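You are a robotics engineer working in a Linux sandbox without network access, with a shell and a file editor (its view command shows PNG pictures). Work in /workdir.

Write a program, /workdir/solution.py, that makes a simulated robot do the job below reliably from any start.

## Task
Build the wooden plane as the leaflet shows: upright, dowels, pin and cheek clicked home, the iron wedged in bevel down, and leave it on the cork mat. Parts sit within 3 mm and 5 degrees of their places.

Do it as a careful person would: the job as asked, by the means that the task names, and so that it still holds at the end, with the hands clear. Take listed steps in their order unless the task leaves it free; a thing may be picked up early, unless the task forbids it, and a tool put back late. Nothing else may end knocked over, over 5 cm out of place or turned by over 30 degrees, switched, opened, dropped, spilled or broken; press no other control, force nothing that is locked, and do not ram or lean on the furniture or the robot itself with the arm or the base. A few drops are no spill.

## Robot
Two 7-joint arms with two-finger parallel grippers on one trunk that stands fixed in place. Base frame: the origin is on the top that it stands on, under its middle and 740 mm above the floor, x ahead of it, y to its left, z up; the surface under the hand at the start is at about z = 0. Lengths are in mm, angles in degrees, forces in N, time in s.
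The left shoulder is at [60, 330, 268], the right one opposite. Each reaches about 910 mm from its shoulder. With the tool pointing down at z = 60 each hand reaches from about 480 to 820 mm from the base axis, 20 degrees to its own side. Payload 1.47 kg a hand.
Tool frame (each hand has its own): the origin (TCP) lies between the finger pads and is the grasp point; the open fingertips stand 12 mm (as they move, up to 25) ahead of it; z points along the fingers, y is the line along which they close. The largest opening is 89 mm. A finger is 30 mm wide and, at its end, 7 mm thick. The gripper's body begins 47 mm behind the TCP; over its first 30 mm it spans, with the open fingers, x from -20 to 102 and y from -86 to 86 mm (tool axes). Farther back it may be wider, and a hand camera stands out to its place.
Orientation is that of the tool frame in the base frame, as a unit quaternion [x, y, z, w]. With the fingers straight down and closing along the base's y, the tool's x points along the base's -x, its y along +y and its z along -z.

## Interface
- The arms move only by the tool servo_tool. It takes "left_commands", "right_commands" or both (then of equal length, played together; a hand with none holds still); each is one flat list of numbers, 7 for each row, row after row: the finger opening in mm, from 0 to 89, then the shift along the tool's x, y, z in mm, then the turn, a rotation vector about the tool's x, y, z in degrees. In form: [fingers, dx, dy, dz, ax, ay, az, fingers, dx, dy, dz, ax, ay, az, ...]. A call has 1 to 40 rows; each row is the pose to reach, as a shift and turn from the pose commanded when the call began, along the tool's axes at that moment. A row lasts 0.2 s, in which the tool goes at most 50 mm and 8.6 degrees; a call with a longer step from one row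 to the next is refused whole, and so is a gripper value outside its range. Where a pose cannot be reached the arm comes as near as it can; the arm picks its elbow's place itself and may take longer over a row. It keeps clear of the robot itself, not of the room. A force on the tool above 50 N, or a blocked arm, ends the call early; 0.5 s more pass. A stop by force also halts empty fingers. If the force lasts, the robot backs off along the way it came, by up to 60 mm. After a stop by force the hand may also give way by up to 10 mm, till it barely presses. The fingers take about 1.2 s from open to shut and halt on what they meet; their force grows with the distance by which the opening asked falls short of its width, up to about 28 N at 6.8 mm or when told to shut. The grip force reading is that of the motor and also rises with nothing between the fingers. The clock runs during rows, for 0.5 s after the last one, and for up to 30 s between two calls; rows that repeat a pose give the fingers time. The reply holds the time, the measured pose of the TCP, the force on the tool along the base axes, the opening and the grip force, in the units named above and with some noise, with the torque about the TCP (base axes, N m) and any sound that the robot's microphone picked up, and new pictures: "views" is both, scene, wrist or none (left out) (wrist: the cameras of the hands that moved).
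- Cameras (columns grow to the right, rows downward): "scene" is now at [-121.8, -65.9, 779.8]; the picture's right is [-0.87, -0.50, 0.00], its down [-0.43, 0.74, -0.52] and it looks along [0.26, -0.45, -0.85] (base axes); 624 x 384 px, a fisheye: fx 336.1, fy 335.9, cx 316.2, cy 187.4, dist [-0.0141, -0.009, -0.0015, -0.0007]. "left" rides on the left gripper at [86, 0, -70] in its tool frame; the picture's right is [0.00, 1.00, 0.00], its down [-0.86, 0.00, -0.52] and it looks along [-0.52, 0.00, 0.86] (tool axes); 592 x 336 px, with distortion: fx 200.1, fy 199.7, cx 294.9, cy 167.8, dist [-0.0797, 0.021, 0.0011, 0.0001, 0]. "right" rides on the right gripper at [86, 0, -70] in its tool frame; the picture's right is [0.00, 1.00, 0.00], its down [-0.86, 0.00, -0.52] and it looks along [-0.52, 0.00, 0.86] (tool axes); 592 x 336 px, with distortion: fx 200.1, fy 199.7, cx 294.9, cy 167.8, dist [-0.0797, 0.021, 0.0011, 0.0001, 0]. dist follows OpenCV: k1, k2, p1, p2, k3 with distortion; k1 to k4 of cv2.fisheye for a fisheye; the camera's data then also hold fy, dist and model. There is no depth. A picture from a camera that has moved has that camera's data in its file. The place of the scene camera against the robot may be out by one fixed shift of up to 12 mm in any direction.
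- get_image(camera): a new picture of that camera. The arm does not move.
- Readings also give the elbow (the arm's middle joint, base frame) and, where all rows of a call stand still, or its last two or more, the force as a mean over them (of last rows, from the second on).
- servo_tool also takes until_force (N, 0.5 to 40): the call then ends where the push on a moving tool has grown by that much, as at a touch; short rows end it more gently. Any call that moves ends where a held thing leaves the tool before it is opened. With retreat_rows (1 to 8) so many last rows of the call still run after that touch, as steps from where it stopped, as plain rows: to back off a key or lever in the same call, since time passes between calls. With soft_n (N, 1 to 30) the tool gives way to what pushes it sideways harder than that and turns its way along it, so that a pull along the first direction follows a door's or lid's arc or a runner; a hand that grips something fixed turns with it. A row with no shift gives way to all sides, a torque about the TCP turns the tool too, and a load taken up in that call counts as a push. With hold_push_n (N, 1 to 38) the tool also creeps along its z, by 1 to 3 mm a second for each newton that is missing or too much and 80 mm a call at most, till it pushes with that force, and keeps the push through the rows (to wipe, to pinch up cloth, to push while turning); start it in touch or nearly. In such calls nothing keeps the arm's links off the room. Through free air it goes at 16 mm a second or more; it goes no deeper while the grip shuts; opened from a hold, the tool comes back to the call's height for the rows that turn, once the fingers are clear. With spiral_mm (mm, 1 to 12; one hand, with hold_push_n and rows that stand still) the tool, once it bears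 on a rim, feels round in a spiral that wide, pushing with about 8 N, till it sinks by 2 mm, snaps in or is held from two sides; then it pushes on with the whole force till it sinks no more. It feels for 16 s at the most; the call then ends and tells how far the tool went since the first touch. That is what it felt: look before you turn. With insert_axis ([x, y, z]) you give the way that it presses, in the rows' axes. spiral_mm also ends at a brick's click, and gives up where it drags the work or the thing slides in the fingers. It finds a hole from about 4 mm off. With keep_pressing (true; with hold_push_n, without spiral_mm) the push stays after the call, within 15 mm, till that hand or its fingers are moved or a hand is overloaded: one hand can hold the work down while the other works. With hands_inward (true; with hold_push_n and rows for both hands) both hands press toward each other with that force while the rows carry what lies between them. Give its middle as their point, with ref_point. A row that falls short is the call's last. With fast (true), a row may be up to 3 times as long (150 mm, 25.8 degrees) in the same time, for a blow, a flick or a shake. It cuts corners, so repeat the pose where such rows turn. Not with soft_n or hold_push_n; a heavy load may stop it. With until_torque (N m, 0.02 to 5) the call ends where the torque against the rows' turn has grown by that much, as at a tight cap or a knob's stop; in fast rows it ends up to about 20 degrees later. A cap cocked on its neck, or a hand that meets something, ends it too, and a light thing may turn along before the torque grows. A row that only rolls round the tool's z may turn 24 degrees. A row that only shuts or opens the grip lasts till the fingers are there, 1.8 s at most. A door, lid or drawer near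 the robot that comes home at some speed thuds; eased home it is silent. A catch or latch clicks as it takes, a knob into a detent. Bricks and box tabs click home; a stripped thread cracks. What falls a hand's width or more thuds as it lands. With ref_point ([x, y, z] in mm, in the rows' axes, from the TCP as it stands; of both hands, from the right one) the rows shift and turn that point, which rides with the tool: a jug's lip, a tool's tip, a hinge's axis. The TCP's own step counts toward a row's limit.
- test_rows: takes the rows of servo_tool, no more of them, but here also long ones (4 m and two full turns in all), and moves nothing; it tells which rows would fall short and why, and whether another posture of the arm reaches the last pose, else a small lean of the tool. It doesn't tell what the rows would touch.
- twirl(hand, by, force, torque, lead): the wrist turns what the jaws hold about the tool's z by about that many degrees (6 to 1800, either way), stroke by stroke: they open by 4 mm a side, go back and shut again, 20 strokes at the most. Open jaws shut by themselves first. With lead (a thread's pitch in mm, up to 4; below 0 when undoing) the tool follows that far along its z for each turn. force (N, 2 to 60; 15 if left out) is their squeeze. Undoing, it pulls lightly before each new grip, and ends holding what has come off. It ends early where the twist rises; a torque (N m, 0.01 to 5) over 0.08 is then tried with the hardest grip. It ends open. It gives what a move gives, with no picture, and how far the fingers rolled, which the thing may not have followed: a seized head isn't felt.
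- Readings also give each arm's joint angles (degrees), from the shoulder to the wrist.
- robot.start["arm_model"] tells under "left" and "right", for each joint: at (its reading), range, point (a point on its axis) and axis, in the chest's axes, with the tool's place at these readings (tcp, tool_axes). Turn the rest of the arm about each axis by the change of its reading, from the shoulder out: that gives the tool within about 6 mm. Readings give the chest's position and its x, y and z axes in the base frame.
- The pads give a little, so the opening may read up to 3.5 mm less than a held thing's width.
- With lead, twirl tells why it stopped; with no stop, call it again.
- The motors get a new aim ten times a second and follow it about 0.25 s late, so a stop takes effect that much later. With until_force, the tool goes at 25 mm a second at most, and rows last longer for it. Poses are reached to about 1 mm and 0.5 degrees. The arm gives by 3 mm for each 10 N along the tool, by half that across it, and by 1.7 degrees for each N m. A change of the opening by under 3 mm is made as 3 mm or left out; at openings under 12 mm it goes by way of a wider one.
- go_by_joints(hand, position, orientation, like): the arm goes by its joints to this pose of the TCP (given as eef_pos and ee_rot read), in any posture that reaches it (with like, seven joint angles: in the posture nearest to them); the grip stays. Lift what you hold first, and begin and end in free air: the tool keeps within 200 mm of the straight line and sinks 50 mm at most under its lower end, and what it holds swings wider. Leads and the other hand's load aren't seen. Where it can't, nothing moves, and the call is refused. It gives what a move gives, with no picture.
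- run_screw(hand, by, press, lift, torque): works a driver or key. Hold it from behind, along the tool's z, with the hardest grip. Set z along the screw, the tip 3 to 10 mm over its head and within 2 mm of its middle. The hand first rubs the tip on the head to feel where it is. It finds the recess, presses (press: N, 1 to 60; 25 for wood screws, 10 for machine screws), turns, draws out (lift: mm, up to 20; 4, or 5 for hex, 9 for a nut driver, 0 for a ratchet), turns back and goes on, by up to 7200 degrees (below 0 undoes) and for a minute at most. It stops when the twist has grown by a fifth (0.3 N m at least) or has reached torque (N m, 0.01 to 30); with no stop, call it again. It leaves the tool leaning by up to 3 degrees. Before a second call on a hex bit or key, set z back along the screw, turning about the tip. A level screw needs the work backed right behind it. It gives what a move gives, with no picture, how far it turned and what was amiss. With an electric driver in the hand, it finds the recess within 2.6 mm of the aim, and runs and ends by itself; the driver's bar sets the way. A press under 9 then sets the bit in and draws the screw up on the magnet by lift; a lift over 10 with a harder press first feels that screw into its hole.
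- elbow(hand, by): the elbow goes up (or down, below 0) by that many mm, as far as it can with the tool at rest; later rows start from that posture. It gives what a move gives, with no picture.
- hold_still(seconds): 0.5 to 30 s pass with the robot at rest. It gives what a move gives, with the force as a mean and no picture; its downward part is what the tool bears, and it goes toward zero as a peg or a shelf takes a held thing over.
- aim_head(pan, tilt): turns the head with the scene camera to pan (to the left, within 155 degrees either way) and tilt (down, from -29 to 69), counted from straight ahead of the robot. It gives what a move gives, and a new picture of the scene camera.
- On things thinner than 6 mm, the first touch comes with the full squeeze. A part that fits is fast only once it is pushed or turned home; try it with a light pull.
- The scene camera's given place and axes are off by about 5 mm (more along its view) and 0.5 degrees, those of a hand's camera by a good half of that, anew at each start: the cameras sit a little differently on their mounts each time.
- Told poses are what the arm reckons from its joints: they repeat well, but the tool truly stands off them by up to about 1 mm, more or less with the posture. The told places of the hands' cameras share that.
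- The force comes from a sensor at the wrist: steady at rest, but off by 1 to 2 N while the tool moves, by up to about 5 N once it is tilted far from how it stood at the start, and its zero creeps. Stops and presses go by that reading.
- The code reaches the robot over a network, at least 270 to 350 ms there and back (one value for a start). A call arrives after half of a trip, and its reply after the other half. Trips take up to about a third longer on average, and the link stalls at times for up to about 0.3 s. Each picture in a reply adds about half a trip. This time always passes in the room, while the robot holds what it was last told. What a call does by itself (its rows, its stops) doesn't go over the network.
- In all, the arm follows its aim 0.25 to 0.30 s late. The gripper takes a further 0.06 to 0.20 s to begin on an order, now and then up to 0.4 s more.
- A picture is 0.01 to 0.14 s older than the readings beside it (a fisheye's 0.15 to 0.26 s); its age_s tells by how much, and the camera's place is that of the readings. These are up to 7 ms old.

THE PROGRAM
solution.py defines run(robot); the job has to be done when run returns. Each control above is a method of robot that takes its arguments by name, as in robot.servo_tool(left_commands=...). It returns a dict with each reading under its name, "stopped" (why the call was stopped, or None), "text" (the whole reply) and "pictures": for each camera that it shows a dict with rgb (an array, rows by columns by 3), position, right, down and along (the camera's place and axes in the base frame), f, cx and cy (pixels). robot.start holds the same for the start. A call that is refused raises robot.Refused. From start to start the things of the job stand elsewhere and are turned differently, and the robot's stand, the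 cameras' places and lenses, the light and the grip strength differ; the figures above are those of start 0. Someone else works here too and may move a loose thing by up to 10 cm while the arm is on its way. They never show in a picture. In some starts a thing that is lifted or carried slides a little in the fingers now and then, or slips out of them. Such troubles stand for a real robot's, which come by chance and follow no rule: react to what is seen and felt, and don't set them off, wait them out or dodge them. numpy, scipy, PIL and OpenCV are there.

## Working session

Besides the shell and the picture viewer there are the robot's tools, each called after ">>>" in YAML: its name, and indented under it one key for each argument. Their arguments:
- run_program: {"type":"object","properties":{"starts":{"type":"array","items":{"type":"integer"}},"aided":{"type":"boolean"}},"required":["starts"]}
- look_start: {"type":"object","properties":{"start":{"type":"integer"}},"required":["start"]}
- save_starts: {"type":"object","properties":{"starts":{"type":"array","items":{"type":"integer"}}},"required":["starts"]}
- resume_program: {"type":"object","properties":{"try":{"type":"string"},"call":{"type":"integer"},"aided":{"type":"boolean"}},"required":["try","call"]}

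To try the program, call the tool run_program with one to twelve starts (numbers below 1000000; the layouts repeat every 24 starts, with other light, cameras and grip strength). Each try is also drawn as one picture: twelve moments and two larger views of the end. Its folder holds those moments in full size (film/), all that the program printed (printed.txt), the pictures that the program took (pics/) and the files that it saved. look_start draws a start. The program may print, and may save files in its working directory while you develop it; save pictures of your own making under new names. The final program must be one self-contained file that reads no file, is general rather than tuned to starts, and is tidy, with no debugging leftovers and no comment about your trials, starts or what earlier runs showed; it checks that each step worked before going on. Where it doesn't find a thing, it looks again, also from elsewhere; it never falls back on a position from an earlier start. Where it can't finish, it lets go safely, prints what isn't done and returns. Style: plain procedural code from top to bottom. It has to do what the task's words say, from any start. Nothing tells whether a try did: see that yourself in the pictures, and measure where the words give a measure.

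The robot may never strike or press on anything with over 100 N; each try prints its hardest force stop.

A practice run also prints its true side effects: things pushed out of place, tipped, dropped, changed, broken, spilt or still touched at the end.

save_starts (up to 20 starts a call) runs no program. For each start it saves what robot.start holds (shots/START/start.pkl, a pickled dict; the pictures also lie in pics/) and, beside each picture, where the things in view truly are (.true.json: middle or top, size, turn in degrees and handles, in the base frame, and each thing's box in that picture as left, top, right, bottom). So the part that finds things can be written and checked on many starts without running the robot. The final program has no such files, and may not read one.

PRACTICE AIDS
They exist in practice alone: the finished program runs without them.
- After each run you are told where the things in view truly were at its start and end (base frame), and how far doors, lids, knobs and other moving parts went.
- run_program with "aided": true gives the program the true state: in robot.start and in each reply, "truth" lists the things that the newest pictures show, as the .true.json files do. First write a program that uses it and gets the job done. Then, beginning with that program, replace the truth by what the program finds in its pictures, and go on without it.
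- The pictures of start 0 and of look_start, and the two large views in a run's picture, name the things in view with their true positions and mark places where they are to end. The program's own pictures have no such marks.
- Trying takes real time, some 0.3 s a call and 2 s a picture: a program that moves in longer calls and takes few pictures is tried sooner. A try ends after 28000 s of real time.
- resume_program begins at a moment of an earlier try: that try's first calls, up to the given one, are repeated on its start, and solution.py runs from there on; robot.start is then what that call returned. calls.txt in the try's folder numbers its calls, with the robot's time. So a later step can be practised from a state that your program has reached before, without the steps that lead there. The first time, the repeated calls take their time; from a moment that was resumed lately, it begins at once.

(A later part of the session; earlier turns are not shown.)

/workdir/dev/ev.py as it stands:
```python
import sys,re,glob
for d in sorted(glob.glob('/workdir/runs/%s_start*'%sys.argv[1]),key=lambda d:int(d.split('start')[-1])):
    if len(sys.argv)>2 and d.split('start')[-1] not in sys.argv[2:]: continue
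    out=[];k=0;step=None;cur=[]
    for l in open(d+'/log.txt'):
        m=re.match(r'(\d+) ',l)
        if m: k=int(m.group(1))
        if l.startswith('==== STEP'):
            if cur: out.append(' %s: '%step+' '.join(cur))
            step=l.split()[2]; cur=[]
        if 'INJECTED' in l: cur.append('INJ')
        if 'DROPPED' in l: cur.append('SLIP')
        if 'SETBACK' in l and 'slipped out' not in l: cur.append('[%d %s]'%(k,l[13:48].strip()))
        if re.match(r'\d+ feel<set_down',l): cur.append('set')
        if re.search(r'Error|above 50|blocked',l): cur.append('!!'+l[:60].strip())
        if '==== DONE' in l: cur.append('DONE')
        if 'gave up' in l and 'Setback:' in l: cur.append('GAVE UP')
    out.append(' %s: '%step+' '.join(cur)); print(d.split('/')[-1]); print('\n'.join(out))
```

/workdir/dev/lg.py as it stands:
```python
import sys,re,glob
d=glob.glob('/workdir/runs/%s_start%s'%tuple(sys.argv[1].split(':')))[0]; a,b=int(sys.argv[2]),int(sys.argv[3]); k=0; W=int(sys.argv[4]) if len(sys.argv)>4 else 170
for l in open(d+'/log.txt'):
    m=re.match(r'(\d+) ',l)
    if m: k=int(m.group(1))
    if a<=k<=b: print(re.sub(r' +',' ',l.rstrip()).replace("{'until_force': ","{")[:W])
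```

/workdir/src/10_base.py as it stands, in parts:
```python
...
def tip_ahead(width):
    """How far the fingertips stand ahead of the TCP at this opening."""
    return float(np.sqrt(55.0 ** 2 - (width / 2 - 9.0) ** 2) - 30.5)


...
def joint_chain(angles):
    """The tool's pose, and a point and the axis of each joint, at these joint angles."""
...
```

>>> run_program:
  starts: [14,15,16,17,18,19,20,21]
  aided: true

```text
start 14: the program ran to its end; ended at 1610 s after 722 calls; force stops 0; side effects: none; picture: runs/053_start14/film.png
truly, at the start (base frame, mm): cork mat top [165.0, -330.0, 4.0], turned -90.0 degrees; cherry plane cheek middle [187.0, -329.0, 9.0], turned -98.0 degrees; heel block middle [166.0, -74.0, 20.0], turned -69.0 degrees; toe block middle [31.0, -143.0, 20.0], turned -113.0 degrees; thick plane iron middle [219.0, -569.0, 18.0], turned -86.0 degrees; plane wedge middle [149.0, -574.0, 21.0], turned -86.0 degrees; plane dowel middle [253.0, -39.0, 36.0], turned -73.0 degrees; plane dowel middle [263.0, -71.0, 36.0], turned -73.0 degrees; plane dowel middle [283.0, -136.0, 36.0], turned -73.0 degrees; plane dowel middle [293.0, -169.0, 36.0], turned -73.0 degrees; brass cross pin middle [273.0, -104.0, 36.0], turned -73.0 degrees; walnut plane cheek middle [38.0, -569.0, 5.0], turned -100.0 degrees; wooden plane leaflet middle [448.0, -228.0, 133.0], turned -88.0 degrees; dowel block middle [273.0, -104.0, 12.0], turned -73.0 degrees; ribbed rest middle [184.0, -571.0, 8.0], turned -86.0 degrees; raised panel middle [225.0, 108.0, 9.0], turned -90.0 degrees
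truly, at the end (base frame, mm): cork mat top [165.0, -330.0, 4.0], turned -90.0 degrees; cherry plane cheek middle [278.0, -331.0, 30.0], turned -91.0 degrees; heel block middle [254.0, -293.0, 30.0], turned -91.0 degrees; toe block middle [253.0, -393.0, 30.0], turned -91.0 degrees; thick plane iron middle [255.0, -313.0, 45.0], turned -90.0 degrees; plane wedge middle [346.0, -195.0, 17.0], turned 88.0 degrees; plane dowel middle [253.0, -259.0, 28.0], turned -91.0 degrees; plane dowel middle [253.0, -305.0, 20.0], turned -91.0 degrees; plane dowel middle [252.0, -385.0, 19.0], turned 90.0 degrees; plane dowel middle [251.0, -407.0, 35.0], turned -91.0 degrees; brass cross pin middle [252.0, -338.0, 39.0], turned -91.0 degrees; walnut plane cheek middle [229.0, -331.0, 30.0], turned -91.0 degrees; wooden plane leaflet middle [448.0, -228.0, 133.0], turned -88.0 degrees; dowel block middle [272.0, -104.0, 12.0], turned -73.0 degrees; raised panel middle [225.0, 108.0, 9.0], turned -90.0 degrees; panelled door leaflet middle [479.0, 420.0, 133.0], turned -90.0 degrees

start 15: the program ran to its end; ended at 1552 s after 714 calls; force stops 1, the hardest at 50 N; side effects: wp iron is still touched; picture: runs/053_start15/film.png
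truly, at the start (base frame, mm): cork mat top [165.0, -330.0, 4.0], turned -90.0 degrees; cherry plane cheek middle [216.0, -337.0, 9.0], turned -91.0 degrees; heel block middle [156.0, -82.0, 20.0], turned -100.0 degrees; toe block middle [48.0, -126.0, 20.0], turned -64.0 degrees; thick plane iron middle [233.0, -602.0, 18.0], turned -119.0 degrees; plane wedge middle [171.0, -568.0, 21.0], turned -119.0 degrees; plane dowel middle [255.0, -1.0, 36.0], turned -90.0 degrees; plane dowel middle [255.0, -35.0, 36.0], turned -90.0 degrees; plane dowel middle [255.0, -103.0, 36.0], turned -90.0 degrees; plane dowel middle [255.0, -137.0, 36.0], turned -90.0 degrees; brass cross pin middle [255.0, -69.0, 36.0], turned -90.0 degrees; walnut plane cheek middle [-9.0, -564.0, 5.0], turned -86.0 degrees; ribbed rest middle [202.0, -585.0, 8.0], turned -119.0 degrees; wooden plane leaflet middle [468.0, -262.0, 133.0], turned -87.0 degrees; dowel block middle [255.0, -69.0, 12.0], turned -90.0 degrees; raised panel middle [225.0, 108.0, 9.0], turned -90.0 degrees
truly, at the end (base frame, mm): cork mat top [165.0, -330.0, 4.0], turned -90.0 degrees; cherry plane cheek middle [275.0, -331.0, 30.0], turned -91.0 degrees; heel block middle [251.0, -293.0, 30.0], turned -91.0 degrees; toe block middle [249.0, -393.0, 30.0], turned -91.0 degrees; thick plane iron middle [316.0, -398.0, 2.0], turned -91.0 degrees; walnut plane cheek middle [226.0, -331.0, 30.0], turned -91.0 degrees; ribbed rest middle [202.0, -585.0, 8.0], turned -119.0 degrees; wooden plane leaflet middle [468.0, -262.0, 133.0], turned -87.0 degrees; dowel block middle [255.0, -69.0, 12.0], turned -90.0 degrees; panelled door leaflet middle [479.0, 420.0, 133.0], turned -90.0 degrees; raised panel middle [225.0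, 200.0, 9.0], turned -90.0 degrees; raised panel middle [225.0, 108.0, 9.0], turned -90.0 degrees

start 16: the program ran to its end; ended at 1348 s after 600 calls; force stops 0; side effects: wp iron is still touched; picture: runs/053_start16/film.png
truly, at the start (base frame, mm): cork mat top [165.0, -330.0, 4.0], turned -90.0 degrees; cherry plane cheek middle [213.0, -336.0, 9.0], turned -95.0 degrees; heel block middle [172.0, -92.0, 20.0], turned -78.0 degrees; toe block middle [39.0, -109.0, 20.0], turned -115.0 degrees; walnut plane cheek middle [8.0, -561.0, 5.0], turned -79.0 degrees; wooden plane leaflet middle [444.0, -347.0, 133.0], turned -85.0 degrees; dowel block middle [265.0, -83.0, 12.0], turned -87.0 degrees; raised panel middle [225.0, 108.0, 9.0], turned -90.0 degrees; raised panel middle [225.0, 200.0, 9.0], turned -90.0 degrees
truly, at the end (base frame, mm): cork mat top [165.0, -330.0, 4.0], turned -90.0 degrees; cherry plane cheek middle [269.0, -330.0, 30.0], turned -96.0 degrees; heel block middle [248.0, -291.0, 30.0], turned -96.0 degrees; toe block middle [238.0, -389.0, 30.0], turned -96.0 degrees; thick plane iron middle [318.0, -350.0, 2.0], turned -94.0 degrees; walnut plane cheek middle [220.0, -325.0, 30.0], turned -96.0 degrees; wooden plane leaflet middle [445.0, -347.0, 133.0], turned -85.0 degrees; ribbed rest middle [196.0, -587.0, 8.0], turned -70.0 degrees; dowel block middle [269.0, -83.0, 12.0], turned -87.0 degrees; panelled door leaflet middle [479.0, 420.0, 133.0], turned -90.0 degrees; raised panel middle [225.0, 200.0, 9.0], turned -90.0 degrees; raised panel middle [225.0, 108.0, 9.0], turned -90.0 degrees

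start 17: the program ran to its end; ended at 1164 s after 565 calls; force stops 0; side effects: none; picture: runs/053_start17/film.png
truly, at the start (base frame, mm): cork mat top [165.0, -330.0, 4.0], turned -90.0 degrees; cherry plane cheek middle [176.0, -333.0, 9.0], turned -91.0 degrees; heel block middle [151.0, -97.0, 20.0], turned -85.0 degrees; toe block middle [50.0, -145.0, 20.0], turned -71.0 degrees; thick plane iron middle [254.0, -583.0, 18.0], turned -86.0 degrees; plane wedge middle [184.0, -587.0, 21.0], turned -86.0 degrees; plane dowel middle [290.0, -5.0, 36.0], turned -94.0 degrees; plane dowel middle [288.0, -39.0, 36.0], turned -94.0 degrees; plane dowel middle [283.0, -106.0, 36.0], turned -94.0 degrees; plane dowel middle [281.0, -140.0, 36.0], turned -94.0 degrees; brass cross pin middle [286.0, -73.0, 36.0], turned -94.0 degrees; walnut plane cheek middle [95.0, -604.0, 5.0], turned -90.0 degrees; ribbed rest middle [219.0, -585.0, 8.0], turned -86.0 degrees; dowel block middle [286.0, -73.0, 12.0], turned -94.0 degrees; raised panel middle [225.0, 108.0, 9.0], turned -90.0 degrees; wooden plane leaflet middle [465.0, -400.0, 133.0], turned -105.0 degrees
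truly, at the end (base frame, mm): cork mat top [165.0, -330.0, 4.0], turned -90.0 degrees; cherry plane cheek middle [276.0, -330.0, 30.0], turned -88.0 degrees; heel block middle [250.0, -293.0, 30.0], turned -89.0 degrees; toe block middle [253.0, -392.0, 30.0], turned -89.0 degrees; thick plane iron middle [321.0, -235.0, 2.0], turned -87.0 degrees; plane dowel middle [248.0, -259.0, 28.0], turned -89.0 degrees; plane dowel middle [249.0, -305.0, 20.0], turned -89.0 degrees; plane dowel middle [251.0, -385.0, 18.0], turned 91.0 degrees; plane dowel middle [252.0, -407.0, 34.0], turned -88.0 degrees; brass cross pin middle [250.0, -338.0, 39.0], turned 92.0 degrees; walnut plane cheek middle [227.0, -331.0, 30.0], turned -88.0 degrees; dowel block middle [287.0, -73.0, 12.0], turned -91.0 degrees; wooden plane leaflet middle [465.0, -400.0, 133.0], turned -105.0 degrees; raised panel middle [225.0, 108.0, 9.0], turned -90.0 degrees; turned door knob middle [65.0, 86.0, 32.0], turned -90.0 degrees; raised panel middle [225.0, 200.0, 9.0], turned -90.0 degrees

start 18: the program ran to its end; ended at 860 s after 398 calls; force stops 0; side effects: wp cover is still touched; picture: runs/053_start18/film.png
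truly, at the start (base frame, mm): cork mat top [165.0, -330.0, 4.0], turned -90.0 degrees; cherry plane cheek middle [217.0, -320.0, 9.0], turned -86.0 degrees; heel block middle [145.0, -77.0, 20.0], turned -97.0 degrees; toe block middle [4.0, -153.0, 20.0], turned -106.0 degrees; thick plane iron middle [266.0, -576.0, 18.0], turned -67.0 degrees; plane wedge middle [202.0, -604.0, 21.0], turned -67.0 degrees; plane dowel middle [238.0, -40.0, 36.0], turned -83.0 degrees; plane dowel middle [242.0, -74.0, 36.0], turned -83.0 degrees; plane dowel middle [250.0, -141.0, 36.0], turned -83.0 degrees; plane dowel middle [255.0, -175.0, 36.0], turned -83.0 degrees; brass cross pin middle [246.0, -107.0, 36.0], turned -83.0 degrees; walnut plane cheek middle [64.0, -616.0, 5.0], turned -72.0 degrees; wooden plane leaflet middle [476.0, -197.0, 133.0], turned -87.0 degrees; dowel block middle [246.0, -107.0, 12.0], turned -83.0 degrees; raised panel middle [225.0, 108.0, 9.0], turned -90.0 degrees; ribbed rest middle [234.0, -590.0, 8.0], turned -67.0 degrees
truly, at the end (base frame, mm): cork mat top [165.0, -330.0, 4.0], turned -90.0 degrees; cherry plane cheek middle [262.0, -330.0, 9.0], turned -89.0 degrees; heel block middle [261.0, -292.0, 33.0], turned -89.0 degrees; toe block middle [263.0, -391.0, 33.0], turned -89.0 degrees; thick plane iron middle [278.0, -577.0, 18.0], turned -66.0 degrees; plane wedge middle [213.0, -610.0, 21.0], turned -75.0 degrees; plane dowel middle [259.0, -258.0, 35.0], turned -89.0 degrees; plane dowel middle [252.0, -304.0, 35.0], turned -89.0 degrees; plane dowel middle [251.0, -384.0, 35.0], turned -89.0 degrees; plane dowel middle [267.0, -405.0, 35.0], turned 91.0 degrees; brass cross pin middle [271.0, -336.0, 35.0], turned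 -89.0 degrees; walnut plane cheek middle [142.0, -555.0, 5.0], turned -96.0 degrees; ribbed rest middle [248.0, -592.0, 8.0], turned -66.0 degrees; panelled door leaflet middle [479.0, 420.0, 133.0], turned -90.0 degrees; raised panel middle [225.0, 200.0, 9.0], turned -90.0 degrees; raised panel middle [225.0, 108.0, 9.0], turned -90.0 degrees

start 19: the program ran to its end; ended at 533 s after 247 calls; force stops 0; side effects: none; picture: runs/053_start19/film.png
truly, at the start (base frame, mm): cork mat top [165.0, -330.0, 4.0], turned -90.0 degrees; cherry plane cheek middle [204.0, -331.0, 9.0], turned -103.0 degrees; heel block middle [175.0, -110.0, 20.0], turned -68.0 degrees; toe block middle [57.0, -132.0, 20.0], turned -83.0 degrees; thick plane iron middle [267.0, -596.0, 18.0], turned -93.0 degrees; plane wedge middle [197.0, -593.0, 21.0], turned -93.0 degrees; plane dowel middle [269.0, -34.0, 36.0], turned -88.0 degrees; plane dowel middle [271.0, -68.0, 36.0], turned -88.0 degrees; plane dowel middle [273.0, -136.0, 36.0], turned -88.0 degrees; plane dowel middle [274.0, -170.0, 36.0], turned -88.0 degrees; brass cross pin middle [272.0, -102.0, 36.0], turned -88.0 degrees; walnut plane cheek middle [90.0, -577.0, 5.0], turned -83.0 degrees; dowel block middle [272.0, -102.0, 12.0], turned -88.0 degrees; wooden plane leaflet middle [456.0, -329.0, 133.0], turned -101.0 degrees; ribbed rest middle [232.0, -595.0, 8.0], turned -93.0 degrees; raised panel middle [225.0, 108.0, 9.0], turned -90.0 degrees
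truly, at the end (base frame, mm): cork mat top [165.0, -330.0, 4.0], turned -90.0 degrees; cherry plane cheek middle [264.0, -331.0, 9.0], turned -90.0 degrees; heel block middle [175.0, -110.0, 20.0], turned -68.0 degrees; toe block middle [57.0, -132.0, 20.0], turned -83.0 degrees; thick plane iron middle [267.0, -596.0, 18.0], turned -93.0 degrees; plane wedge middle [197.0, -593.0, 21.0], turned -93.0 degrees; plane dowel middle [390.0, -142.0, 4.0], turned 168.0 degrees; brass cross pin middle [273.0, -102.0, 36.0], turned -89.0 degrees; walnut plane cheek middle [90.0, -577.0, 5.0], turned -83.0 degrees; dowel block middle [273.0, -102.0, 12.0], turned -89.0 degrees; wooden plane leaflet middle [470.0, -333.0, 133.0], turned -105.0 degrees; raised panel middle [225.0, 108.0, 9.0], turned -90.0 degrees; raised panel middle [225.0, 200.0, 9.0], turned -90.0 degrees; turned door knob middle [65.0, 86.0, 32.0], turned -90.0 degrees; panelled door leaflet middle [479.0, 420.0, 133.0], turned -90.0 degrees; peg block middle [65.0, 145.0, 13.0], turned -90.0 degrees

start 20: the program ran to its end; ended at 1296 s after 601 calls; force stops 0; side effects: none; picture: runs/053_start20/film.png
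truly, at the start (base frame, mm): cork mat top [165.0, -330.0, 4.0], turned -90.0 degrees; cherry plane cheek middle [223.0, -337.0, 9.0], turned -90.0 degrees; heel block middle [142.0, -88.0, 20.0], turned -80.0 degrees; toe block middle [46.0, -113.0, 20.0], turned -73.0 degrees; thick plane iron middle [240.0, -545.0, 18.0], turned -69.0 degrees; plane wedge middle [175.0, -570.0, 21.0], turned -69.0 degrees; plane dowel middle [234.0, -93.0, 36.0], turned -81.0 degrees; plane dowel middle [239.0, -126.0, 36.0], turned -81.0 degrees; brass cross pin middle [228.0, -59.0, 36.0], turned -81.0 degrees; walnut plane cheek middle [6.0, -558.0, 5.0], turned -103.0 degrees; dowel block middle [228.0, -59.0, 12.0], turned -81.0 degrees; ribbed rest middle [208.0, -557.0, 8.0], turned -69.0 degrees; raised panel middle [225.0, 108.0, 9.0], turned -90.0 degrees; wooden plane leaflet middle [467.0, -374.0, 133.0], turned -106.0 degrees; raised panel middle [225.0, 200.0, 9.0], turned -90.0 degrees
truly, at the end (base frame, mm): cork mat top [165.0, -330.0, 4.0], turned -90.0 degrees; cherry plane cheek middle [262.0, -322.0, 9.0], turned -88.0 degrees; heel block middle [262.0, -285.0, 33.0], turned -88.0 degrees; toe block middle [-40.0, -92.0, 20.0], turned -20.0 degrees; thick plane iron middle [240.0, -545.0, 18.0], turned -69.0 degrees; plane wedge middle [175.0, -570.0, 21.0], turned -69.0 degrees; plane dowel middle [258.0, -250.0, 35.0], turned -88.0 degrees; plane dowel middle [252.0, -296.0, 35.0], turned -88.0 degrees; plane dowel middle [252.0, -376.0, 35.0], turned 132.0 degrees; plane dowel middle [269.0, -398.0, 35.0], turned -88.0 degrees; brass cross pin middle [272.0, -328.0, 35.0], turned 104.0 degrees; walnut plane cheek middle [6.0, -558.0, 5.0], turned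 -103.0 degrees; turned door knob middle [65.0, 86.0, 32.0], turned -90.0 degrees; door peg middle [46.0, 126.0, 24.0], turned -90.0 degrees; door peg middle [84.0, 126.0, 24.0], turned -90.0 degrees; dowel block middle [227.0, -58.0, 12.0], turned -81.0 degrees

start 21: the program ran to its end; ended at 2527 s after 1156 calls; force stops 0; side effects: none; picture: runs/053_start21/film.png
truly, at the start (base frame, mm): cork mat top [165.0, -330.0, 4.0], turned -90.0 degrees; cherry plane cheek middle [178.0, -329.0, 9.0], turned -92.0 degrees; heel block middle [197.0, -131.0, 20.0], turned -91.0 degrees; toe block middle [70.0, -97.0, 20.0], turned -102.0 degrees; thick plane iron middle [254.0, -536.0, 18.0], turned -66.0 degrees; plane wedge middle [190.0, -565.0, 21.0], turned -66.0 degrees; plane dowel middle [265.0, -35.0, 36.0], turned -86.0 degrees; plane dowel middle [267.0, -69.0, 36.0], turned -86.0 degrees; plane dowel middle [272.0, -137.0, 36.0], turned -86.0 degrees; plane dowel middle [274.0, -171.0, 36.0], turned -86.0 degrees; brass cross pin middle [270.0, -103.0, 36.0], turned -86.0 degrees; walnut plane cheek middle [10.0, -573.0, 5.0], turned -98.0 degrees; dowel block middle [270.0, -103.0, 12.0], turned -86.0 degrees; ribbed rest middle [222.0, -551.0, 8.0], turned -66.0 degrees; wooden plane leaflet middle [433.0, -317.0, 133.0], turned -91.0 degrees; raised panel middle [225.0, 108.0, 9.0], turned -90.0 degrees
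truly, at the end (base frame, mm): cork mat top [165.0, -330.0, 4.0], turned -90.0 degrees; cherry plane cheek middle [275.0, -331.0, 30.0], turned -90.0 degrees; heel block middle [251.0, -294.0, 30.0], turned -90.0 degrees; toe block middle [251.0, -393.0, 30.0], turned -90.0 degrees; plane wedge middle [249.0, -305.0, 79.0], turned -78.0 degrees; walnut plane cheek middle [226.0, -331.0, 30.0], turned -90.0 degrees; ribbed rest middle [224.0, -550.0, 8.0], turned -66.0 degrees; wooden plane leaflet middle [434.0, -317.0, 133.0], turned -91.0 degrees; panelled door leaflet middle [479.0, 420.0, 133.0], turned -90.0 degrees; raised panel middle [225.0, 200.0, 9.0], turned -90.0 degrees; raised panel middle [225.0, 108.0, 9.0], turned -90.0 degrees
```

```bash
cd /workdir; python dev/ev.py 053
```

```text
053_start14
 1: [31 the fingers met something on their]
 3: INJ
 5: INJ set set
 6: INJ
 8: INJ set
 9: INJ set [483 the fingers did not close on the pa] [492 there is no room for the fingers at] [502 there is no room for the fingers at]
 14: INJ [647 there is no room for the fingers at] [665 there is no room for the fingers at] [683 there is no room for the fingers at] [701 there is no room for the fingers at] [719 there is no room for the fingers at] GAVE UP
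053_start15
 2: SLIP set
 5: INJ set
 6: INJ [278 the fingers met something on their] [297 the fingers met something on their] set
 7: INJ set
 8: INJ
 13: INJ [612 the fingers did not close on the pa] [637 the fingers did not close on the pa] [662 the fingers did not close on the pa] [687 the fingers did not close on the pa] [712 the fingers did not close on the pa] GAVE UP
053_start16
 6: INJ set
 8: INJ set SLIP set set
 13: INJ [505 the fingers met something on their] [522 there is no room for the fingers at] [548 the fingers met something on their] [573 the fingers did not close on the pa] [598 the fingers did not close on the pa] GAVE UP
053_start17
 3: INJ set
 6: INJ
 7: INJ
 8: INJ
 13: INJ [464 the fingers did not close on the pa] [489 the fingers did not close on the pa] [514 the fingers did not close on the pa] [539 the fingers did not close on the pa] [563 the fingers met something on their] GAVE UP
053_start18
 8: INJ set
 9: INJ [327 the fingers did not close on the pa] [344 the fingers did not close on the pa] [361 the fingers met something on their] [378 the fingers did not close on the pa] [396 the fingers did not close on the pa] GAVE UP
053_start19
 5: INJ [151 the fingers did not close on the pa] [170 the fingers met something on their] [195 the fingers met something on their] [216 there is no room to set the fallen] [245 the fingers met something on their] GAVE UP
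053_start20
 3: INJ set
 6: INJ [259 the fingers met something on their] [284 the fingers met something on their] SLIP set set set
 7: SLIP
 8: INJ [529 there is no room for the fingers at] [542 there is no room for the fingers at] [561 there is no room for the fingers at] [580 there is no room for the fingers at] [599 there is no room for the fingers at] GAVE UP
053_start21
 3: INJ
 5: INJ
 6: INJ [220 the fingers met something on their] set
 7: INJ [319 the fingers did not close on the pa] set
 8: INJ [436 the fingers did not close on the pa] [454 there is no room to set the fallen] !!463 travel<views_round<seek  t1058 [191.7, -264.5, 185.9] F set set
 9: INJ set [614 the fingers did not close on the pa]
 13: INJ [750 there is no room to set the fallen] [787 there is no room to set the fallen] set
 14: INJ [930 the upright was not found within re] [987 the upright was not found within re] [1043 the upright was not found within re] [1095 the upright was not found within re] [1152 the upright was not found within re] GAVE UP
```

```bash
cd /workdir; python dev/lg.py 053:17 448 466 200 | cut -c1-250 | grep -v views_round; echo; python dev/lg.py 053:15 600 614 200 | cut -c1-250 | grep -v views_round; grep -E "above 50|force on" runs/053_start15/log.txt | cut -c1-330
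```

```text
448 test right hand would fall short: row 1 (row 1: the arm would meet the robot's body; short by 2.0 mm and 8.0 degrees; another posture of the arm reaches the last pose)
449 travel<hover_over<fit_blade t905 [250.4, -287.5, 176.4] F [0.6, 0.3, -0.3] w 88.8 q 35 -98 -73 166 -33 84 -67
 look 84 on_bed<fit_blade
 CHECK iron [0. 0. 0.] 0.00
 WATCH
 tumbled iron [ 297.9 -240.24 6.14] yaw 94 tilt 11 share 0.99 ERR [ 0.38 -0.51] -180.0
 level [ 297.66 -238.45 4. ] 0.95
 costs [ 0.64 0.74 1.22 1.36 1.95 4.28 2.51 2.54 2.77 4.85 5.28 5.82 8.57 10.15]
460 travel<hover_over<pick_up t928 [296.1, -214.0, 108.4] F [0.2, 0.1, -0.3] w 52.1 q 78 -50 -56 163 -47 61 -31
462 move<grasp<grasp t930 [295.8, -214.5, 78.7] F [0.3, 0.3, -0.2] w 52.1 q 80 -46 -63 165 -52 54 -30
463 feel<grasp<grasp {8} t935 [296.7, -214.3, 26.2] F [0.2, 0.3, 1.4] w 52.1 q 90 -33 -78 165 -59 38 -27 TOUCH
464 set_fingers<grasp<grasp t938 [297.2, -213.2, 30.4] F [-4.0, -2.2, 13.8] w 27.5 q 89 -33 -77 165 -59 38 -26
==== SETBACK the fingers did not close on the part
 look 88 run<<module>
 ALL cherry plane cheek [276.0, -330.0, 30.0] yaw -88 tilt 90 z [4.0, 56.0] | heel block [250.0, -293.0, 30.0] yaw -89 tilt 90 z [4.0, 56.0] | thick plane iron [304.0, -237.0, 7.0] yaw -86 tilt 15 z [
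== dump set13_1 after call 465
466 release<clear_hand t940 [298.0, -213.8, 32.3] F [-1.1, -0.4, 2.3] w 23.5 q 88 -34 -76 166 -59 39 -26 stopped in row 3 : the held thing left the tool; the commanded pose is now the measured one

 tumbled iron [ 301.6 -400.5 4.94] yaw 84 tilt 12 share 0.99 ERR [-0.66 0.32] 179.9
 level [ 301.84 -398.62 4. ] 0.97
 costs [0.77 0.61 2.89 4.67]
608 travel<hover_over<pick_up t1303 [297.6, -451.4, 112.9] F [0.2, -0.8, 0.1] w 52.0 q 12 -34 -52 158 -14 54 71
610 move<grasp<grasp t1305 [297.7, -451.9, 82.8] F [0.3, -0.7, -0.2] w 52.0 q 16 -29 -58 160 -13 46 69
611 feel<grasp<grasp {8} t1310 [298.0, -451.6, 29.5] F [0.1, -1.0, 1.0] w 52.0 q 32 -17 -74 162 -4 33 58 TOUCH
612 set_fingers<grasp<grasp t1313 [298.9, -453.1, 31.3] F [-0.6, -0.9, 2.2] w 25.7 q 31 -17 -74 162 -4 33 59 stopped in row 1 : the held thing left the tool; the commanded pose is now the measured one
==== SETBACK the fingers did not close on the part
 look 117 run<<module>
 ALL cherry plane cheek [275.0, -331.0, 30.0] yaw -91 tilt 90 z [4.0, 56.0] | toe block [249.0, -393.0, 30.0] yaw -91 tilt 90 z [4.0, 56.0] | thick plane iron [307.0, -398.0, 5.0] yaw -91 tilt 173 z [
== dump set13_1 after call 613
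614 release<clear_hand t1315 [299.0, -453.1, 31.3] F [-0.5, -1.0, 1.8] w 25.7 q 31 -17 -74 162 -4 33 59
662 set_fingers<grasp<grasp  t1432 [320.4, -443.8, 29.0] F [0.7, -0.5, 1.1] w 20.4 q 22 -12 -52 165 -24 23 82 stopped in row 1 : the force on the tool passed its limit at 50 N (the readings are from after the stop); the commanded pose is now the measured one {'stops so far': '1, the hardest at 50 N'}
```

```bash
cd /workdir; for s in 17 15 16; do grep -E "tumbled iron|grasp<grasp|SETBACK|found iron|^   ALL" runs/053_start$s/log.txt | sed -n '/tumbled iron/,$p' | grep -v "^[0-9]* move" | sed -E 's/^   ALL.*(thick plane iron[^|]*).*/   ALL \1/' | cut -c1-170; echo; done
```

```text
      tumbled iron [ 297.9  -240.24    6.14] yaw 94 tilt 11 share 0.99 ERR [ 0.38 -0.51] -180.0
463 feel<grasp<grasp {'until_force': 8} t935 [296.7, -214.3, 26.2] F [0.2, 0.3, 1.4] w 52.1 q 90 -33 -78 165 -59 38 -27 TOUCH 
464 set_fingers<grasp<grasp  t938 [297.2, -213.2, 30.4] F [-4.0, -2.2, 13.8] w 27.5 q 89 -33 -77 165 -59 38 -26  
==== SETBACK the fingers did not close on the part
   ALL thick plane iron [304.0, -237.0, 7.0] yaw -86 tilt 15 z [0.0, 13.0] 
      tumbled iron [ 306.94 -235.99    4.9 ] yaw -85 tilt 8 share 0.99 ERR [-0.24 -0.74] 0.1
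488 feel<grasp<grasp {'until_force': 8} t996 [305.7, -212.9, 26.5] F [-0.4, 0.5, 0.4] w 52.1 q 34 -9 -9 168 -4 21 114 TOUCH 
489 set_fingers<grasp<grasp  t999 [306.7, -212.2, 29.1] F [-0.2, -0.4, 1.1] w 26.5 q 33 -10 -9 168 -5 22 115 stopped in row 3 : the held thing left the tool; the commande
==== SETBACK the fingers did not close on the part
   ALL thick plane iron [321.0, -236.0, 2.0] yaw -88 tilt 0 z [0.0, 4.0] 
      tumbled iron [ 320.88 -234.13    2.26] yaw -87 tilt 2 share 1.00 ERR [-0.13  0.13] 0.5
513 feel<grasp<grasp {'until_force': 8} t1049 [321.2, -210.4, 26.5] F [0.2, 0.6, 0.5] w 51.7 q 95 -27 -83 161 -54 34 -29 TOUCH 
514 set_fingers<grasp<grasp  t1051 [322.4, -210.0, 29.0] F [0.0, 0.3, 7.6] w 26.0 q 95 -28 -82 161 -54 35 -29  
==== SETBACK the fingers did not close on the part
   ALL thick plane iron [321.0, -235.0, 2.0] yaw -88 tilt 0 z [0.0, 4.0] 
      tumbled iron [ 321.37 -237.24    2.09] yaw 92 tilt 0 share 1.00 ERR [ 0.28 -0.49] -179.4
538 feel<grasp<grasp {'until_force': 8} t1110 [322.0, -210.0, 26.5] F [-0.2, 0.1, 5.5] w 52.1 q 36 -6 -13 165 -3 21 114  
539 set_fingers<grasp<grasp  t1112 [323.6, -209.1, 28.7] F [-1.0, 2.1, 10.3] w 26.0 q 36 -7 -12 165 -4 21 115  
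==== SETBACK the fingers did not close on the part
   ALL thick plane iron [321.0, -235.0, 2.0] yaw -87 tilt 0 z [0.0, 4.0] 
      tumbled iron [ 321.17 -233.3     2.29] yaw -86 tilt 2 share 0.99 ERR [ 0.34 -0.04] 0.2
563 feel<grasp<grasp {'until_force': 8} t1163 [320.1, -190.1, 26.5] F [-0.1, 0.3, 1.0] w 52.5 q 102 -26 -85 160 -53 34 -27 TOUCH 
==== SETBACK the fingers met something on their way down
   ALL thick plane iron [321.0, -235.0, 2.0] yaw -87 tilt 0 z [0.0, 4.0] 

      tumbled iron [ 301.6  -400.5     4.94] yaw 84 tilt 12 share 0.99 ERR [-0.66  0.32] 179.9
611 feel<grasp<grasp {'until_force': 8} t1310 [298.0, -451.6, 29.5] F [0.1, -1.0, 1.0] w 52.0 q 32 -17 -74 162 -4 33 58 TOUCH 
612 set_fingers<grasp<grasp  t1313 [298.9, -453.1, 31.3] F [-0.6, -0.9, 2.2] w 25.7 q 31 -17 -74 162 -4 33 59 stopped in row 1 : the held thing left the tool; the command
==== SETBACK the fingers did not close on the part
   ALL thick plane iron [307.0, -398.0, 5.0] yaw -91 tilt 173 z [0.0, 9.0]
      tumbled iron [ 306.58 -399.43    4.06] yaw 89 tilt 5 share 0.99 ERR [-0.58  0.37] -179.7
636 feel<grasp<grasp {'until_force': 8} t1370 [306.2, -442.5, 26.5] F [0.1, -0.3, 1.0] w 52.0 q 18 -14 -50 168 -28 23 85 TOUCH 
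637 set_fingers<grasp<grasp  t1373 [308.2, -443.5, 28.8] F [0.1, -0.6, 2.2] w 26.0 q 18 -14 -50 167 -27 24 85 stopped in row 3 : the held thing left the tool; the command
==== SETBACK the fingers did not close on the part
   ALL thick plane iron [318.0, -399.0, 2.0] yaw -90 tilt 180 z [0.0, 4.0]
      tumbled iron [ 317.92 -399.73    1.67] yaw 90 tilt 8 share 0.95 ERR [-0.4   1.04] -179.3
661 feel<grasp<grasp {'until_force': 8} t1431 [318.8, -443.0, 26.3] F [-1.0, -0.4, 6.8] w 52.4 q 22 -11 -52 166 -24 23 82  
662 set_fingers<grasp<grasp  t1432 [320.4, -443.8, 29.0] F [0.7, -0.5, 1.1] w 20.4 q 22 -12 -52 165 -24 23 82 stopped in row 1 : the force on the tool passed its limit at
==== SETBACK the fingers did not close on the part
   ALL thick plane iron [318.0, -399.0, 2.0] yaw -90 tilt 180 z [0.0, 4.0]
      tumbled iron [ 317.22 -399.54    1.4 ] yaw 90 tilt 1 share 0.97 ERR [-0.74  1.26] -179.9
686 feel<grasp<grasp {'until_force': 8} t1486 [317.8, -442.4, 26.5] F [0.2, -0.7, 1.0] w 51.7 q 51 -67 -88 159 -80 69 -60 TOUCH {'stops so far': '1, the hardest at 50 N'}
687 set_fingers<grasp<grasp  t1488 [318.6, -442.6, 28.8] F [0.5, -0.8, 6.1] w 26.0 q 50 -67 -87 159 -80 69 -60  {'stops so far': '1, the hardest at 50 N'}
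==== SETBACK the fingers did not close on the part
   ALL thick plane iron [318.0, -399.0, 2.0] yaw -90 tilt 180 z [0.0, 4.0]
      tumbled iron [ 317.47 -396.02    2.12] yaw -89 tilt 8 share 0.94 ERR [-0.81  1.26] 0.1
711 feel<grasp<grasp {'until_force': 8} t1548 [318.2, -450.1, 28.9] F [0.4, 0.5, 4.7] w 52.4 q 46 -14 -84 158 -1 34 54  {'stops so far': '1, the hardest at 50 N'}
712 set_fingers<grasp<grasp  t1550 [319.4, -451.9, 30.2] F [-1.2, -2.2, 8.7] w 26.4 q 45 -14 -83 158 -1 34 55  {'stops so far': '1, the hardest at 50 N'}
==== SETBACK the fingers did not close on the part
   ALL thick plane iron [316.0, -398.0, 2.0] yaw -91 tilt 180 z [0.0, 4.0]

      tumbled iron [ 317.72 -349.19    0.57] yaw -93 tilt 4 share 0.88 ERR [-0.54 -0.85] 0.1
   found iron [ 317.86 -350.06    0.  ] 85.99 ERR [-0.14 -0.06] 180.0
505 feel<grasp<grasp {'until_force': 8} t1122 [314.3, -401.2, 70.0] F [1.0, -0.4, 1.3] w 54.0 q 47 -84 -82 159 -67 79 -61 TOUCH 
==== SETBACK the fingers met something on their way down
   ALL thick plane iron [318.0, -350.0, 2.0] yaw -94 tilt 180 z [0.0, 4.0] 
      tumbled iron [ 317.88 -349.19    0.97] yaw -93 tilt 2 share 0.91 ERR [-0.29 -0.84] 0.1
==== SETBACK there is no room for the fingers at the fallen part
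   ALL thick plane iron [318.0, -350.0, 2.0] yaw -94 tilt 180 z [0.0, 4.0] 
      tumbled iron [ 317.84 -349.26    0.45] yaw -93 tilt 3 share 0.86 ERR [-0.35 -0.91] 0.1
   found iron [ 318.03 -349.85    0.  ] 85.94 ERR [0.03 0.15] 179.9
548 feel<grasp<grasp {'until_force': 8} t1225 [315.3, -401.5, 34.9] F [1.8, -0.8, 1.4] w 53.5 q 47 -78 -90 159 -72 71 -62 TOUCH 
==== SETBACK the fingers met something on their way down
   ALL thick plane iron [318.0, -350.0, 2.0] yaw -94 tilt 180 z [0.0, 4.0] 
      tumbled iron [ 317.85 -349.03    1.19] yaw -93 tilt 2 share 0.90 ERR [-0.3  -0.68] 0.1
572 feel<grasp<grasp {'until_force': 8} t1282 [314.4, -402.4, 29.5] F [-0.1, 0.0, 6.3] w 52.1 q 47 -66 -92 159 -65 59 -69  
573 set_fingers<grasp<grasp  t1284 [312.8, -403.4, 31.5] F [-7.8, -2.0, 14.4] w 27.9 q 47 -66 -92 159 -64 60 -69  
==== SETBACK the fingers did not close on the part
   ALL thick plane iron [318.0, -350.0, 2.0] yaw -94 tilt 180 z [0.0, 4.0] 
      tumbled iron [ 317.91 -348.86    1.31] yaw -93 tilt 2 share 0.90 ERR [-0.27 -0.52] 0.1
597 feel<grasp<grasp {'until_force': 8} t1345 [314.9, -402.6, 30.2] F [0.9, -0.3, 0.9] w 51.7 q 23 -11 -52 164 14 30 53 TOUCH 
598 set_fingers<grasp<grasp  t1347 [315.3, -403.0, 30.7] F [2.2, -1.2, 1.8] w 25.6 q 23 -12 -51 164 13 30 54  
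==== SETBACK the fingers did not close on the part
   ALL thick plane iron [318.0, -350.0, 2.0] yaw -94 tilt 180 z [0.0, 4.0] 
```

```bash
cd /workdir; grep -h -A1 -E "feel<grasp<grasp" runs/053_start{14,17,21}/log.txt | grep -E "w (6[5-9]|5[0-9])" | awk '{print}' | cut -c1-130 | grep -E ", (2[0-9]|3[0-3])\.[0-9]\] F" | head -30; python - <<'E'
exec(open('dev/off.py').read())
for q in ([95,-27,-83,161,-54,34,-29],[36,-6,-13,165,-3,21,114],[22,-11,-52,166,-24,23,82]):
    t,P,A=joint_chain(np.array(q,float)); print(t[:3,3],t[:3,2],t[:3,1])
print([round(tip_ahead(w),1) for w in (0,8,26,38,52,68,89)])
E
```

```text
47 feel<grasp<grasp {'until_force': 8} t109 [228.6, -426.2, 31.4] F [-0.1, 0.4, 0.2] w 68.1 q 14 -94 -95 165 -72 88 -79  
48 set_fingers<grasp<grasp  t111 [228.6, -426.2, 31.5] F [-0.2, 0.4, 1.0] w 52.0 q 14 -94 -95 165 -72 88 -79  
440 feel<grasp<grasp {'until_force': 8} t960 [32.9, -589.3, 25.5] F [-0.1, 0.4, 0.1] w 67.6 q -13 -52 -91 153 -58 66 48  
441 set_fingers<grasp<grasp  t962 [33.0, -589.4, 25.8] F [0.0, 0.1, -0.1] w 52.0 q -13 -52 -91 153 -58 66 48  
482 feel<grasp<grasp {'until_force': 8} t1063 [26.7, -592.6, 26.2] F [-1.7, 1.5, 5.9] w 66.7 q -35 -83 -92 162 -82 74 47  
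529 feel<grasp<grasp {'until_force': 8} t1169 [36.0, -589.3, 26.9] F [-0.2, 0.8, 0.0] w 68.1 q -13 -63 -90 152 -64 74 52  
530 set_fingers<grasp<grasp  t1171 [36.1, -589.3, 27.1] F [-0.1, 0.8, 0.0] w 52.0 q -13 -63 -90 152 -64 74 52  
33 feel<grasp<grasp {'until_force': 8} t78 [176.9, -261.6, 32.0] F [-0.1, 0.9, 0.0] w 68.0 q 17 -20 46 173 -3 51 151  
34 set_fingers<grasp<grasp  t80 [176.9, -261.5, 32.1] F [-0.1, 1.0, 0.3] w 52.1 q 17 -20 46 173 -3 51 151  
377 feel<grasp<grasp {'until_force': 8} t765 [94.0, -589.3, 26.8] F [0.2, 0.3, -0.1] w 67.6 q -26 -82 -92 175 -105 75 62  
378 set_fingers<grasp<grasp  t767 [94.0, -589.2, 26.9] F [-0.2, 0.2, 0.7] w 52.1 q -26 -82 -92 175 -105 75 61  
463 feel<grasp<grasp {'until_force': 8} t935 [296.7, -214.3, 26.2] F [0.2, 0.3, 1.4] w 52.1 q 90 -33 -78 165 -59 38 -27 TOUCH 
488 feel<grasp<grasp {'until_force': 8} t996 [305.7, -212.9, 26.5] F [-0.4, 0.5, 0.4] w 52.1 q 34 -9 -9 168 -4 21 114 TOUCH 
513 feel<grasp<grasp {'until_force': 8} t1049 [321.2, -210.4, 26.5] F [0.2, 0.6, 0.5] w 51.7 q 95 -27 -83 161 -54 34 -29 TOUCH 
538 feel<grasp<grasp {'until_force': 8} t1110 [322.0, -210.0, 26.5] F [-0.2, 0.1, 5.5] w 52.1 q 36 -6 -13 165 -3 21 114  
563 feel<grasp<grasp {'until_force': 8} t1163 [320.1, -190.1, 26.5] F [-0.1, 0.3, 1.0] w 52.5 q 102 -26 -85 160 -53 34 -27 TOUCH 
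33 feel<grasp<grasp {'until_force': 8} t80 [174.3, -401.7, 32.5] F [0.1, -0.2, 0.1] w 68.0 q 4 -75 -94 168 -56 80 -104  
34 set_fingers<grasp<grasp  t82 [174.3, -401.7, 32.6] F [0.0, -0.2, 0.5] w 51.8 q 4 -75 -94 168 -56 80 -104  
571 feel<grasp<grasp {'until_force': 8} t1317 [9.7, -574.1, 23.7] F [-0.2, -0.3, -0.6] w 67.7 q -39 -40 -80 167 -67 44 41  {'stops
572 set_fingers<grasp<grasp  t1319 [9.8, -574.1, 23.8] F [-0.3, -0.1, -0.4] w 51.8 q -39 -40 -80 167 -67 44 41  {'stops so far': 1
613 feel<grasp<grasp {'until_force': 8} t1420 [5.0, -572.7, 26.4] F [-1.4, 1.0, 4.3] w 66.2 q -43 -72 -90 164 -76 65 35  {'stops s
640 feel<grasp<grasp {'until_force': 8} t1476 [12.5, -573.6, 23.0] F [-0.2, -0.6, -0.6] w 68.0 q -34 -67 -87 166 -81 68 48  {'stop
641 set_fingers<grasp<grasp  t1478 [12.4, -573.6, 23.1] F [-0.8, -0.8, -0.1] w 51.8 q -34 -67 -87 166 -81 68 48  {'stops so far': 
[ 332.48 -214.4    29.98] [ 0.01  0.   -1.  ] [1.   0.   0.01]
[ 326.8 -211.2   25.4] [-0.  0. -1.] [-1.   -0.03  0.  ]
[ 316.7  -445.29   25.07] [-0.01 -0.   -1.  ] [-1.   -0.01  0.01]
[23.8, 24.3, 24.4, 23.6, 21.8, 18.5, 11.5]
```

```bash
cd /workdir; ev(){ python dev/lg.py 053:$1 $2 $3 200 | grep -E "tumbled|level|  rod|grasp<grasp|SETBACK|found|spot|^ ALL|costs|set_down" | grep -v "^[0-9]* move" | sed -E "s/^ ALL.*($4[^|]*).*/   ALL \1/" | cut -c1-170; echo; }; ev 18 305 362 "walnut plane"; ev 20 510 545 "toe block"; ev 21 875 935 "plane wedge"; ev 19 135 218 "plane dowel"
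```

```text
307 feel<grasp<grasp {8} t623 [59.3, -600.4, 27.6] F [0.7, 0.0, -0.2] w 67.5 q -35 -48 -88 171 -92 35 34
308 set_fingers<grasp<grasp t625 [59.4, -600.3, 27.7] F [0.8, 0.0, -0.1] w 51.9 q -35 -48 -88 171 -92 35 34
==== SETBACK the part slipped out of the fingers
   ALL walnut plane cheek [112.0, -552.0, 5.0] yaw -95 tilt 180 z 
 tumbled walnut [ 106.72 -549.41 6.9 ] yaw 85 tilt 10 share 0.91 ERR [0.21 1.06] -179.5
 level [ 137.29 -553.76 0. ] 0.63
 costs [ 4.78 3.57 10.73 55.32 3.08 3.42 36.37 139.87 5.6 7.83 75.26 9.59 280.64 9.67 15.68 14.77 368.84 51.02 11.36 58.08 8.39 88.3 9.05 308.02 9.51 26.64 10.31 384.98
326 feel<grasp<grasp {8} t670 [106.3, -576.1, 25.7] F [1.2, 0.5, 1.7] w 66.0 q -23 -45 -85 169 -66 39 49 TOUCH
327 set_fingers<grasp<grasp t673 [105.0, -577.5, 29.4] F [0.2, 0.8, 3.9] w 36.0 q -24 -46 -84 169 -65 40 48 stopped in row 2 : the held thing left the tool; the commanded
==== SETBACK the fingers did not close on the part
   ALL walnut plane cheek [119.0, -553.0, 5.0] yaw -94 tilt 180 z [0.0, 9.0]
 tumbled walnut [ 114.48 -550.46 7.75] yaw 85 tilt 11 share 0.89 ERR [1.03 1.04] 179.8
 level [ 145.91 -554.5 4. ] 0.61
 costs [ 4.78 3.58 10.4 55.32 3.12 33.99 132.59 5.31 7.11 72.77 9.19 240.57 9.37 15.49 14.33 331.84 50.99 10.94 59.7 8.1 85.35 8.76 260.15 9.22 26.35 10.02 347.37 54.24
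343 feel<grasp<grasp {8} t717 [113.7, -576.4, 26.4] F [0.8, 0.4, 0.8] w 66.0 q -21 -92 -93 166 -88 82 -120 TOUCH
344 set_fingers<grasp<grasp t719 [113.1, -576.7, 29.0] F [1.1, 0.4, -0.8] w 39.6 q -21 -92 -92 167 -87 82 -120 stopped in row 2 : the held thing left the tool; the comman
==== SETBACK the fingers did not close on the part
   ALL walnut plane cheek [127.0, -553.0, 5.0] yaw -93 tilt 180 z [0.0, 9.0]
 tumbled walnut [ 122.28 -551.14 6.91] yaw 86 tilt 10 share 0.90 ERR [0.83 0.47] 179.6
 level [ 153.08 -554.68 0. ] 0.63
 costs [ 4.77 4.81 9.99 56.14 3.08 30.77 123.79 5.22 7.88 67.75 10.17 184.5 9.38 18.07 15.16 348.8 52.01 11.15 63.55 8.13 78.62 8.78 198.29 9.23 26.94 10.03 362.73 57.76
361 feel<grasp<grasp {8} t766 [120.7, -577.6, 36.7] F [0.7, 0.9, 1.2] w 66.0 q -24 -41 -79 169 -57 36 45 TOUCH
==== SETBACK the fingers met something on their way down
   ALL walnut plane cheek [127.0, -553.0, 5.0] yaw -93 tilt 180 z [0.0, 9.0]

510 feel<grasp<grasp {8} t1124 [43.7, -110.5, 43.8] F [-0.2, -0.1, 0.5] w 68.0 q 41 -35 65 167 42 49 138
511 set_fingers<grasp<grasp t1126 [43.7, -110.5, 43.8] F [-0.1, -0.3, 0.7] w 52.1 q 41 -35 65 167 42 49 138
==== SETBACK the part slipped out of the fingers
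 ALL plane dowel [258.0, -250.0, 35.0] yaw -88 tilt 0 z [7.0, 62.0] | dowel block [227.0, -58.0, 12.0] yaw -81 tilt 0 z [0.0, 24.0]
 tumbled toe [-38.75 -94.05 17.81] yaw -18 tilt 178 share 0.81 ERR [-2.1 -0.5] 1.3
525 go_by_joints REFUSED it found no way there; nothing moved
 costs [48.76 48.82 40.82 37.58 37.8 41.34 43.42 26.63 26.68 41.25 13.48 15.84]
 costs []
==== SETBACK there is no room for the fingers at the fallen part
   ALL toe block [-40.0, -92.0, 20.0] yaw -20 tilt 180 z [0.0, 40.0]
 tumbled toe [-37.46 -95.88 19.04] yaw -17 tilt 172 share 0.82 ERR [ 0.11 -0.65] 2.0
539 go_by_joints REFUSED it found no way there; nothing moved
 costs [55.41 55.52 51.18 46.29 46.56 51.76 44.96 34.98 35.05 45.48 16.63 24.97]
 costs []
==== SETBACK there is no room for the fingers at the fallen part
   ALL toe block [-40.0, -92.0, 20.0] yaw -20 tilt 180 z [0.0, 40.0]

 costs [0.]
 spot upright [ 250.94 -333.2 4. ] -89.76 share 0.31
 costs [0.]
 spot upright [ 200.18 -564.98 0. ] 22.98 share 0.13
 costs [0.]
 spot upright [ 251.27 -347.73 4. ] -89.85 share 0.25
 costs [0.]
 spot upright [ 198.83 -565.5 0. ] -158.43 share 0.12
 costs [0.]
 spot upright [ 250.15 -332.92 4. ] -89.72 share 0.59
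 found upright [ 250.15 -332.92 4. ] -89.72 ERR [-0.35 -1.8 ] 0.3
 costs [0.]
 spot upright [ 250.85 -333.06 4. ] -89.73 share 0.35
 costs [0.]
 spot upright [ 251.03 -441.33 4. ] -90.00 share 0.20
 costs [0.]
 spot upright [ 201.6 -585.71 0. ] -152.79 share 0.11
==== SETBACK the upright was not found within reach
 ALL

 spot body [ 238.25 -331.49 4. ] -90.76 share 0.81
 found body [ 238.25 -331.82 4. ] -90.76 ERR [ 0.25 -1.17] -0.8
 costs [0.03 0.33 0.64 0.94]
150 feel<grasp<grasp {8} t316 [331.8, -38.1, 28.6] F [-0.4, 0.4, 1.9] w 22.1 q 91 27 -43 125 15 55 -28
151 set_fingers<grasp<grasp t318 [331.7, -38.1, 28.6] F [0.0, -0.1, 0.4] w 0.0 q 91 27 -43 125 15 55 -27
==== SETBACK the fingers did not close on the part
   ALL plane dowel [390.0, -142.0, 4.0] yaw 169 tilt 90 z [-1.0, 9.0] 
 costs [0.]
 spot body [ 238.35 -330.97 4. ] -90.83 share 0.78
 found body [ 238.09 -332.03 4. ] -90.83 ERR [ 0.09 -1.4 ] -0.8
 costs []
 costs [109.14 109.69 109.41 109.95 105.36 105.92 110.78 111.65 111.64 111.92 112.31 87.72 112.9 113.12 113.17 113.97 88.96 114.66 109.62 118.6 109.89 118.86 87.62 120.14
170 feel<grasp<grasp {8} t358 [393.6, -130.0, 63.3] F [0.5, -0.3, 0.1] w 21.6 q 95 21 -59 131 6 51 -47 TOUCH
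==== SETBACK the fingers met something on their way down
   ALL plane dowel [390.0, -142.0, 4.0] yaw 169 tilt 90 z [-1.0, 9.0] 
 costs [0.07 0.64]
 spot block [ 272.64 -103.13 0. ] -89.04 share 0.97
 found block [ 272.45 -102.41 0. ] -89.04 ERR [-0.55 -0.41] -0.0
 costs [0.]
 spot body [ 238.29 -331.71 4. ] -90.85 share 0.78
 found body [ 238.12 -332.07 4. ] -90.85 ERR [ 0.12 -1.45] -0.9
 costs []
 costs [110.33 110.88 110.6 111.14 105.78 106.34 111.98 112.85 112.82 113.1 113.51 88.14 114.09 114.32 114.36 115.15 89.38 115.87 110.82 119.79 111.08 120.04 121.04 121.0
195 feel<grasp<grasp {8} t413 [396.8, -118.0, 41.4] F [-0.1, -0.5, -0.1] w 22.1 q 65 8 -32 143 9 29 126 TOUCH
==== SETBACK the fingers met something on their way down
   ALL plane dowel [390.0, -142.0, 4.0] yaw 169 tilt 90 z [-1.0, 9.0] 
 costs [0.]
 spot body [ 238.36 -331.35 4. ] -91.05 share 0.79
 found body [ 238.2 -331.74 4. ] -91.05 ERR [ 0.2 -1.22] -1.0
 costs []
 costs [111.16 111.22 104.61 111.94 112. 112.75 112.63 113.05 113.53 113.73 114.07 114.3 114.79 87.9 115.46 115.39 119.56 110.12 120.29 120.34 111.77 111.69 121.46 89.91 
214 feel<grasp<grasp {8} t458 [396.5, -117.2, 25.9] F [-0.9, 0.4, 3.0] w 22.1 q 134 -43 -104 139 -62 48 -2
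215 set_fingers<grasp<grasp t461 [396.9, -117.2, 25.5] F [1.4, -0.4, 2.2] w 7.6 q 134 -43 -104 138 -62 48 -2
 costs []
 costs []
==== SETBACK there is no room to set the fallen part down
   ALL plane dowel [391.0, -142.0, 90.0] yaw 168 tilt 90 z [85.0, 95.0] 
```

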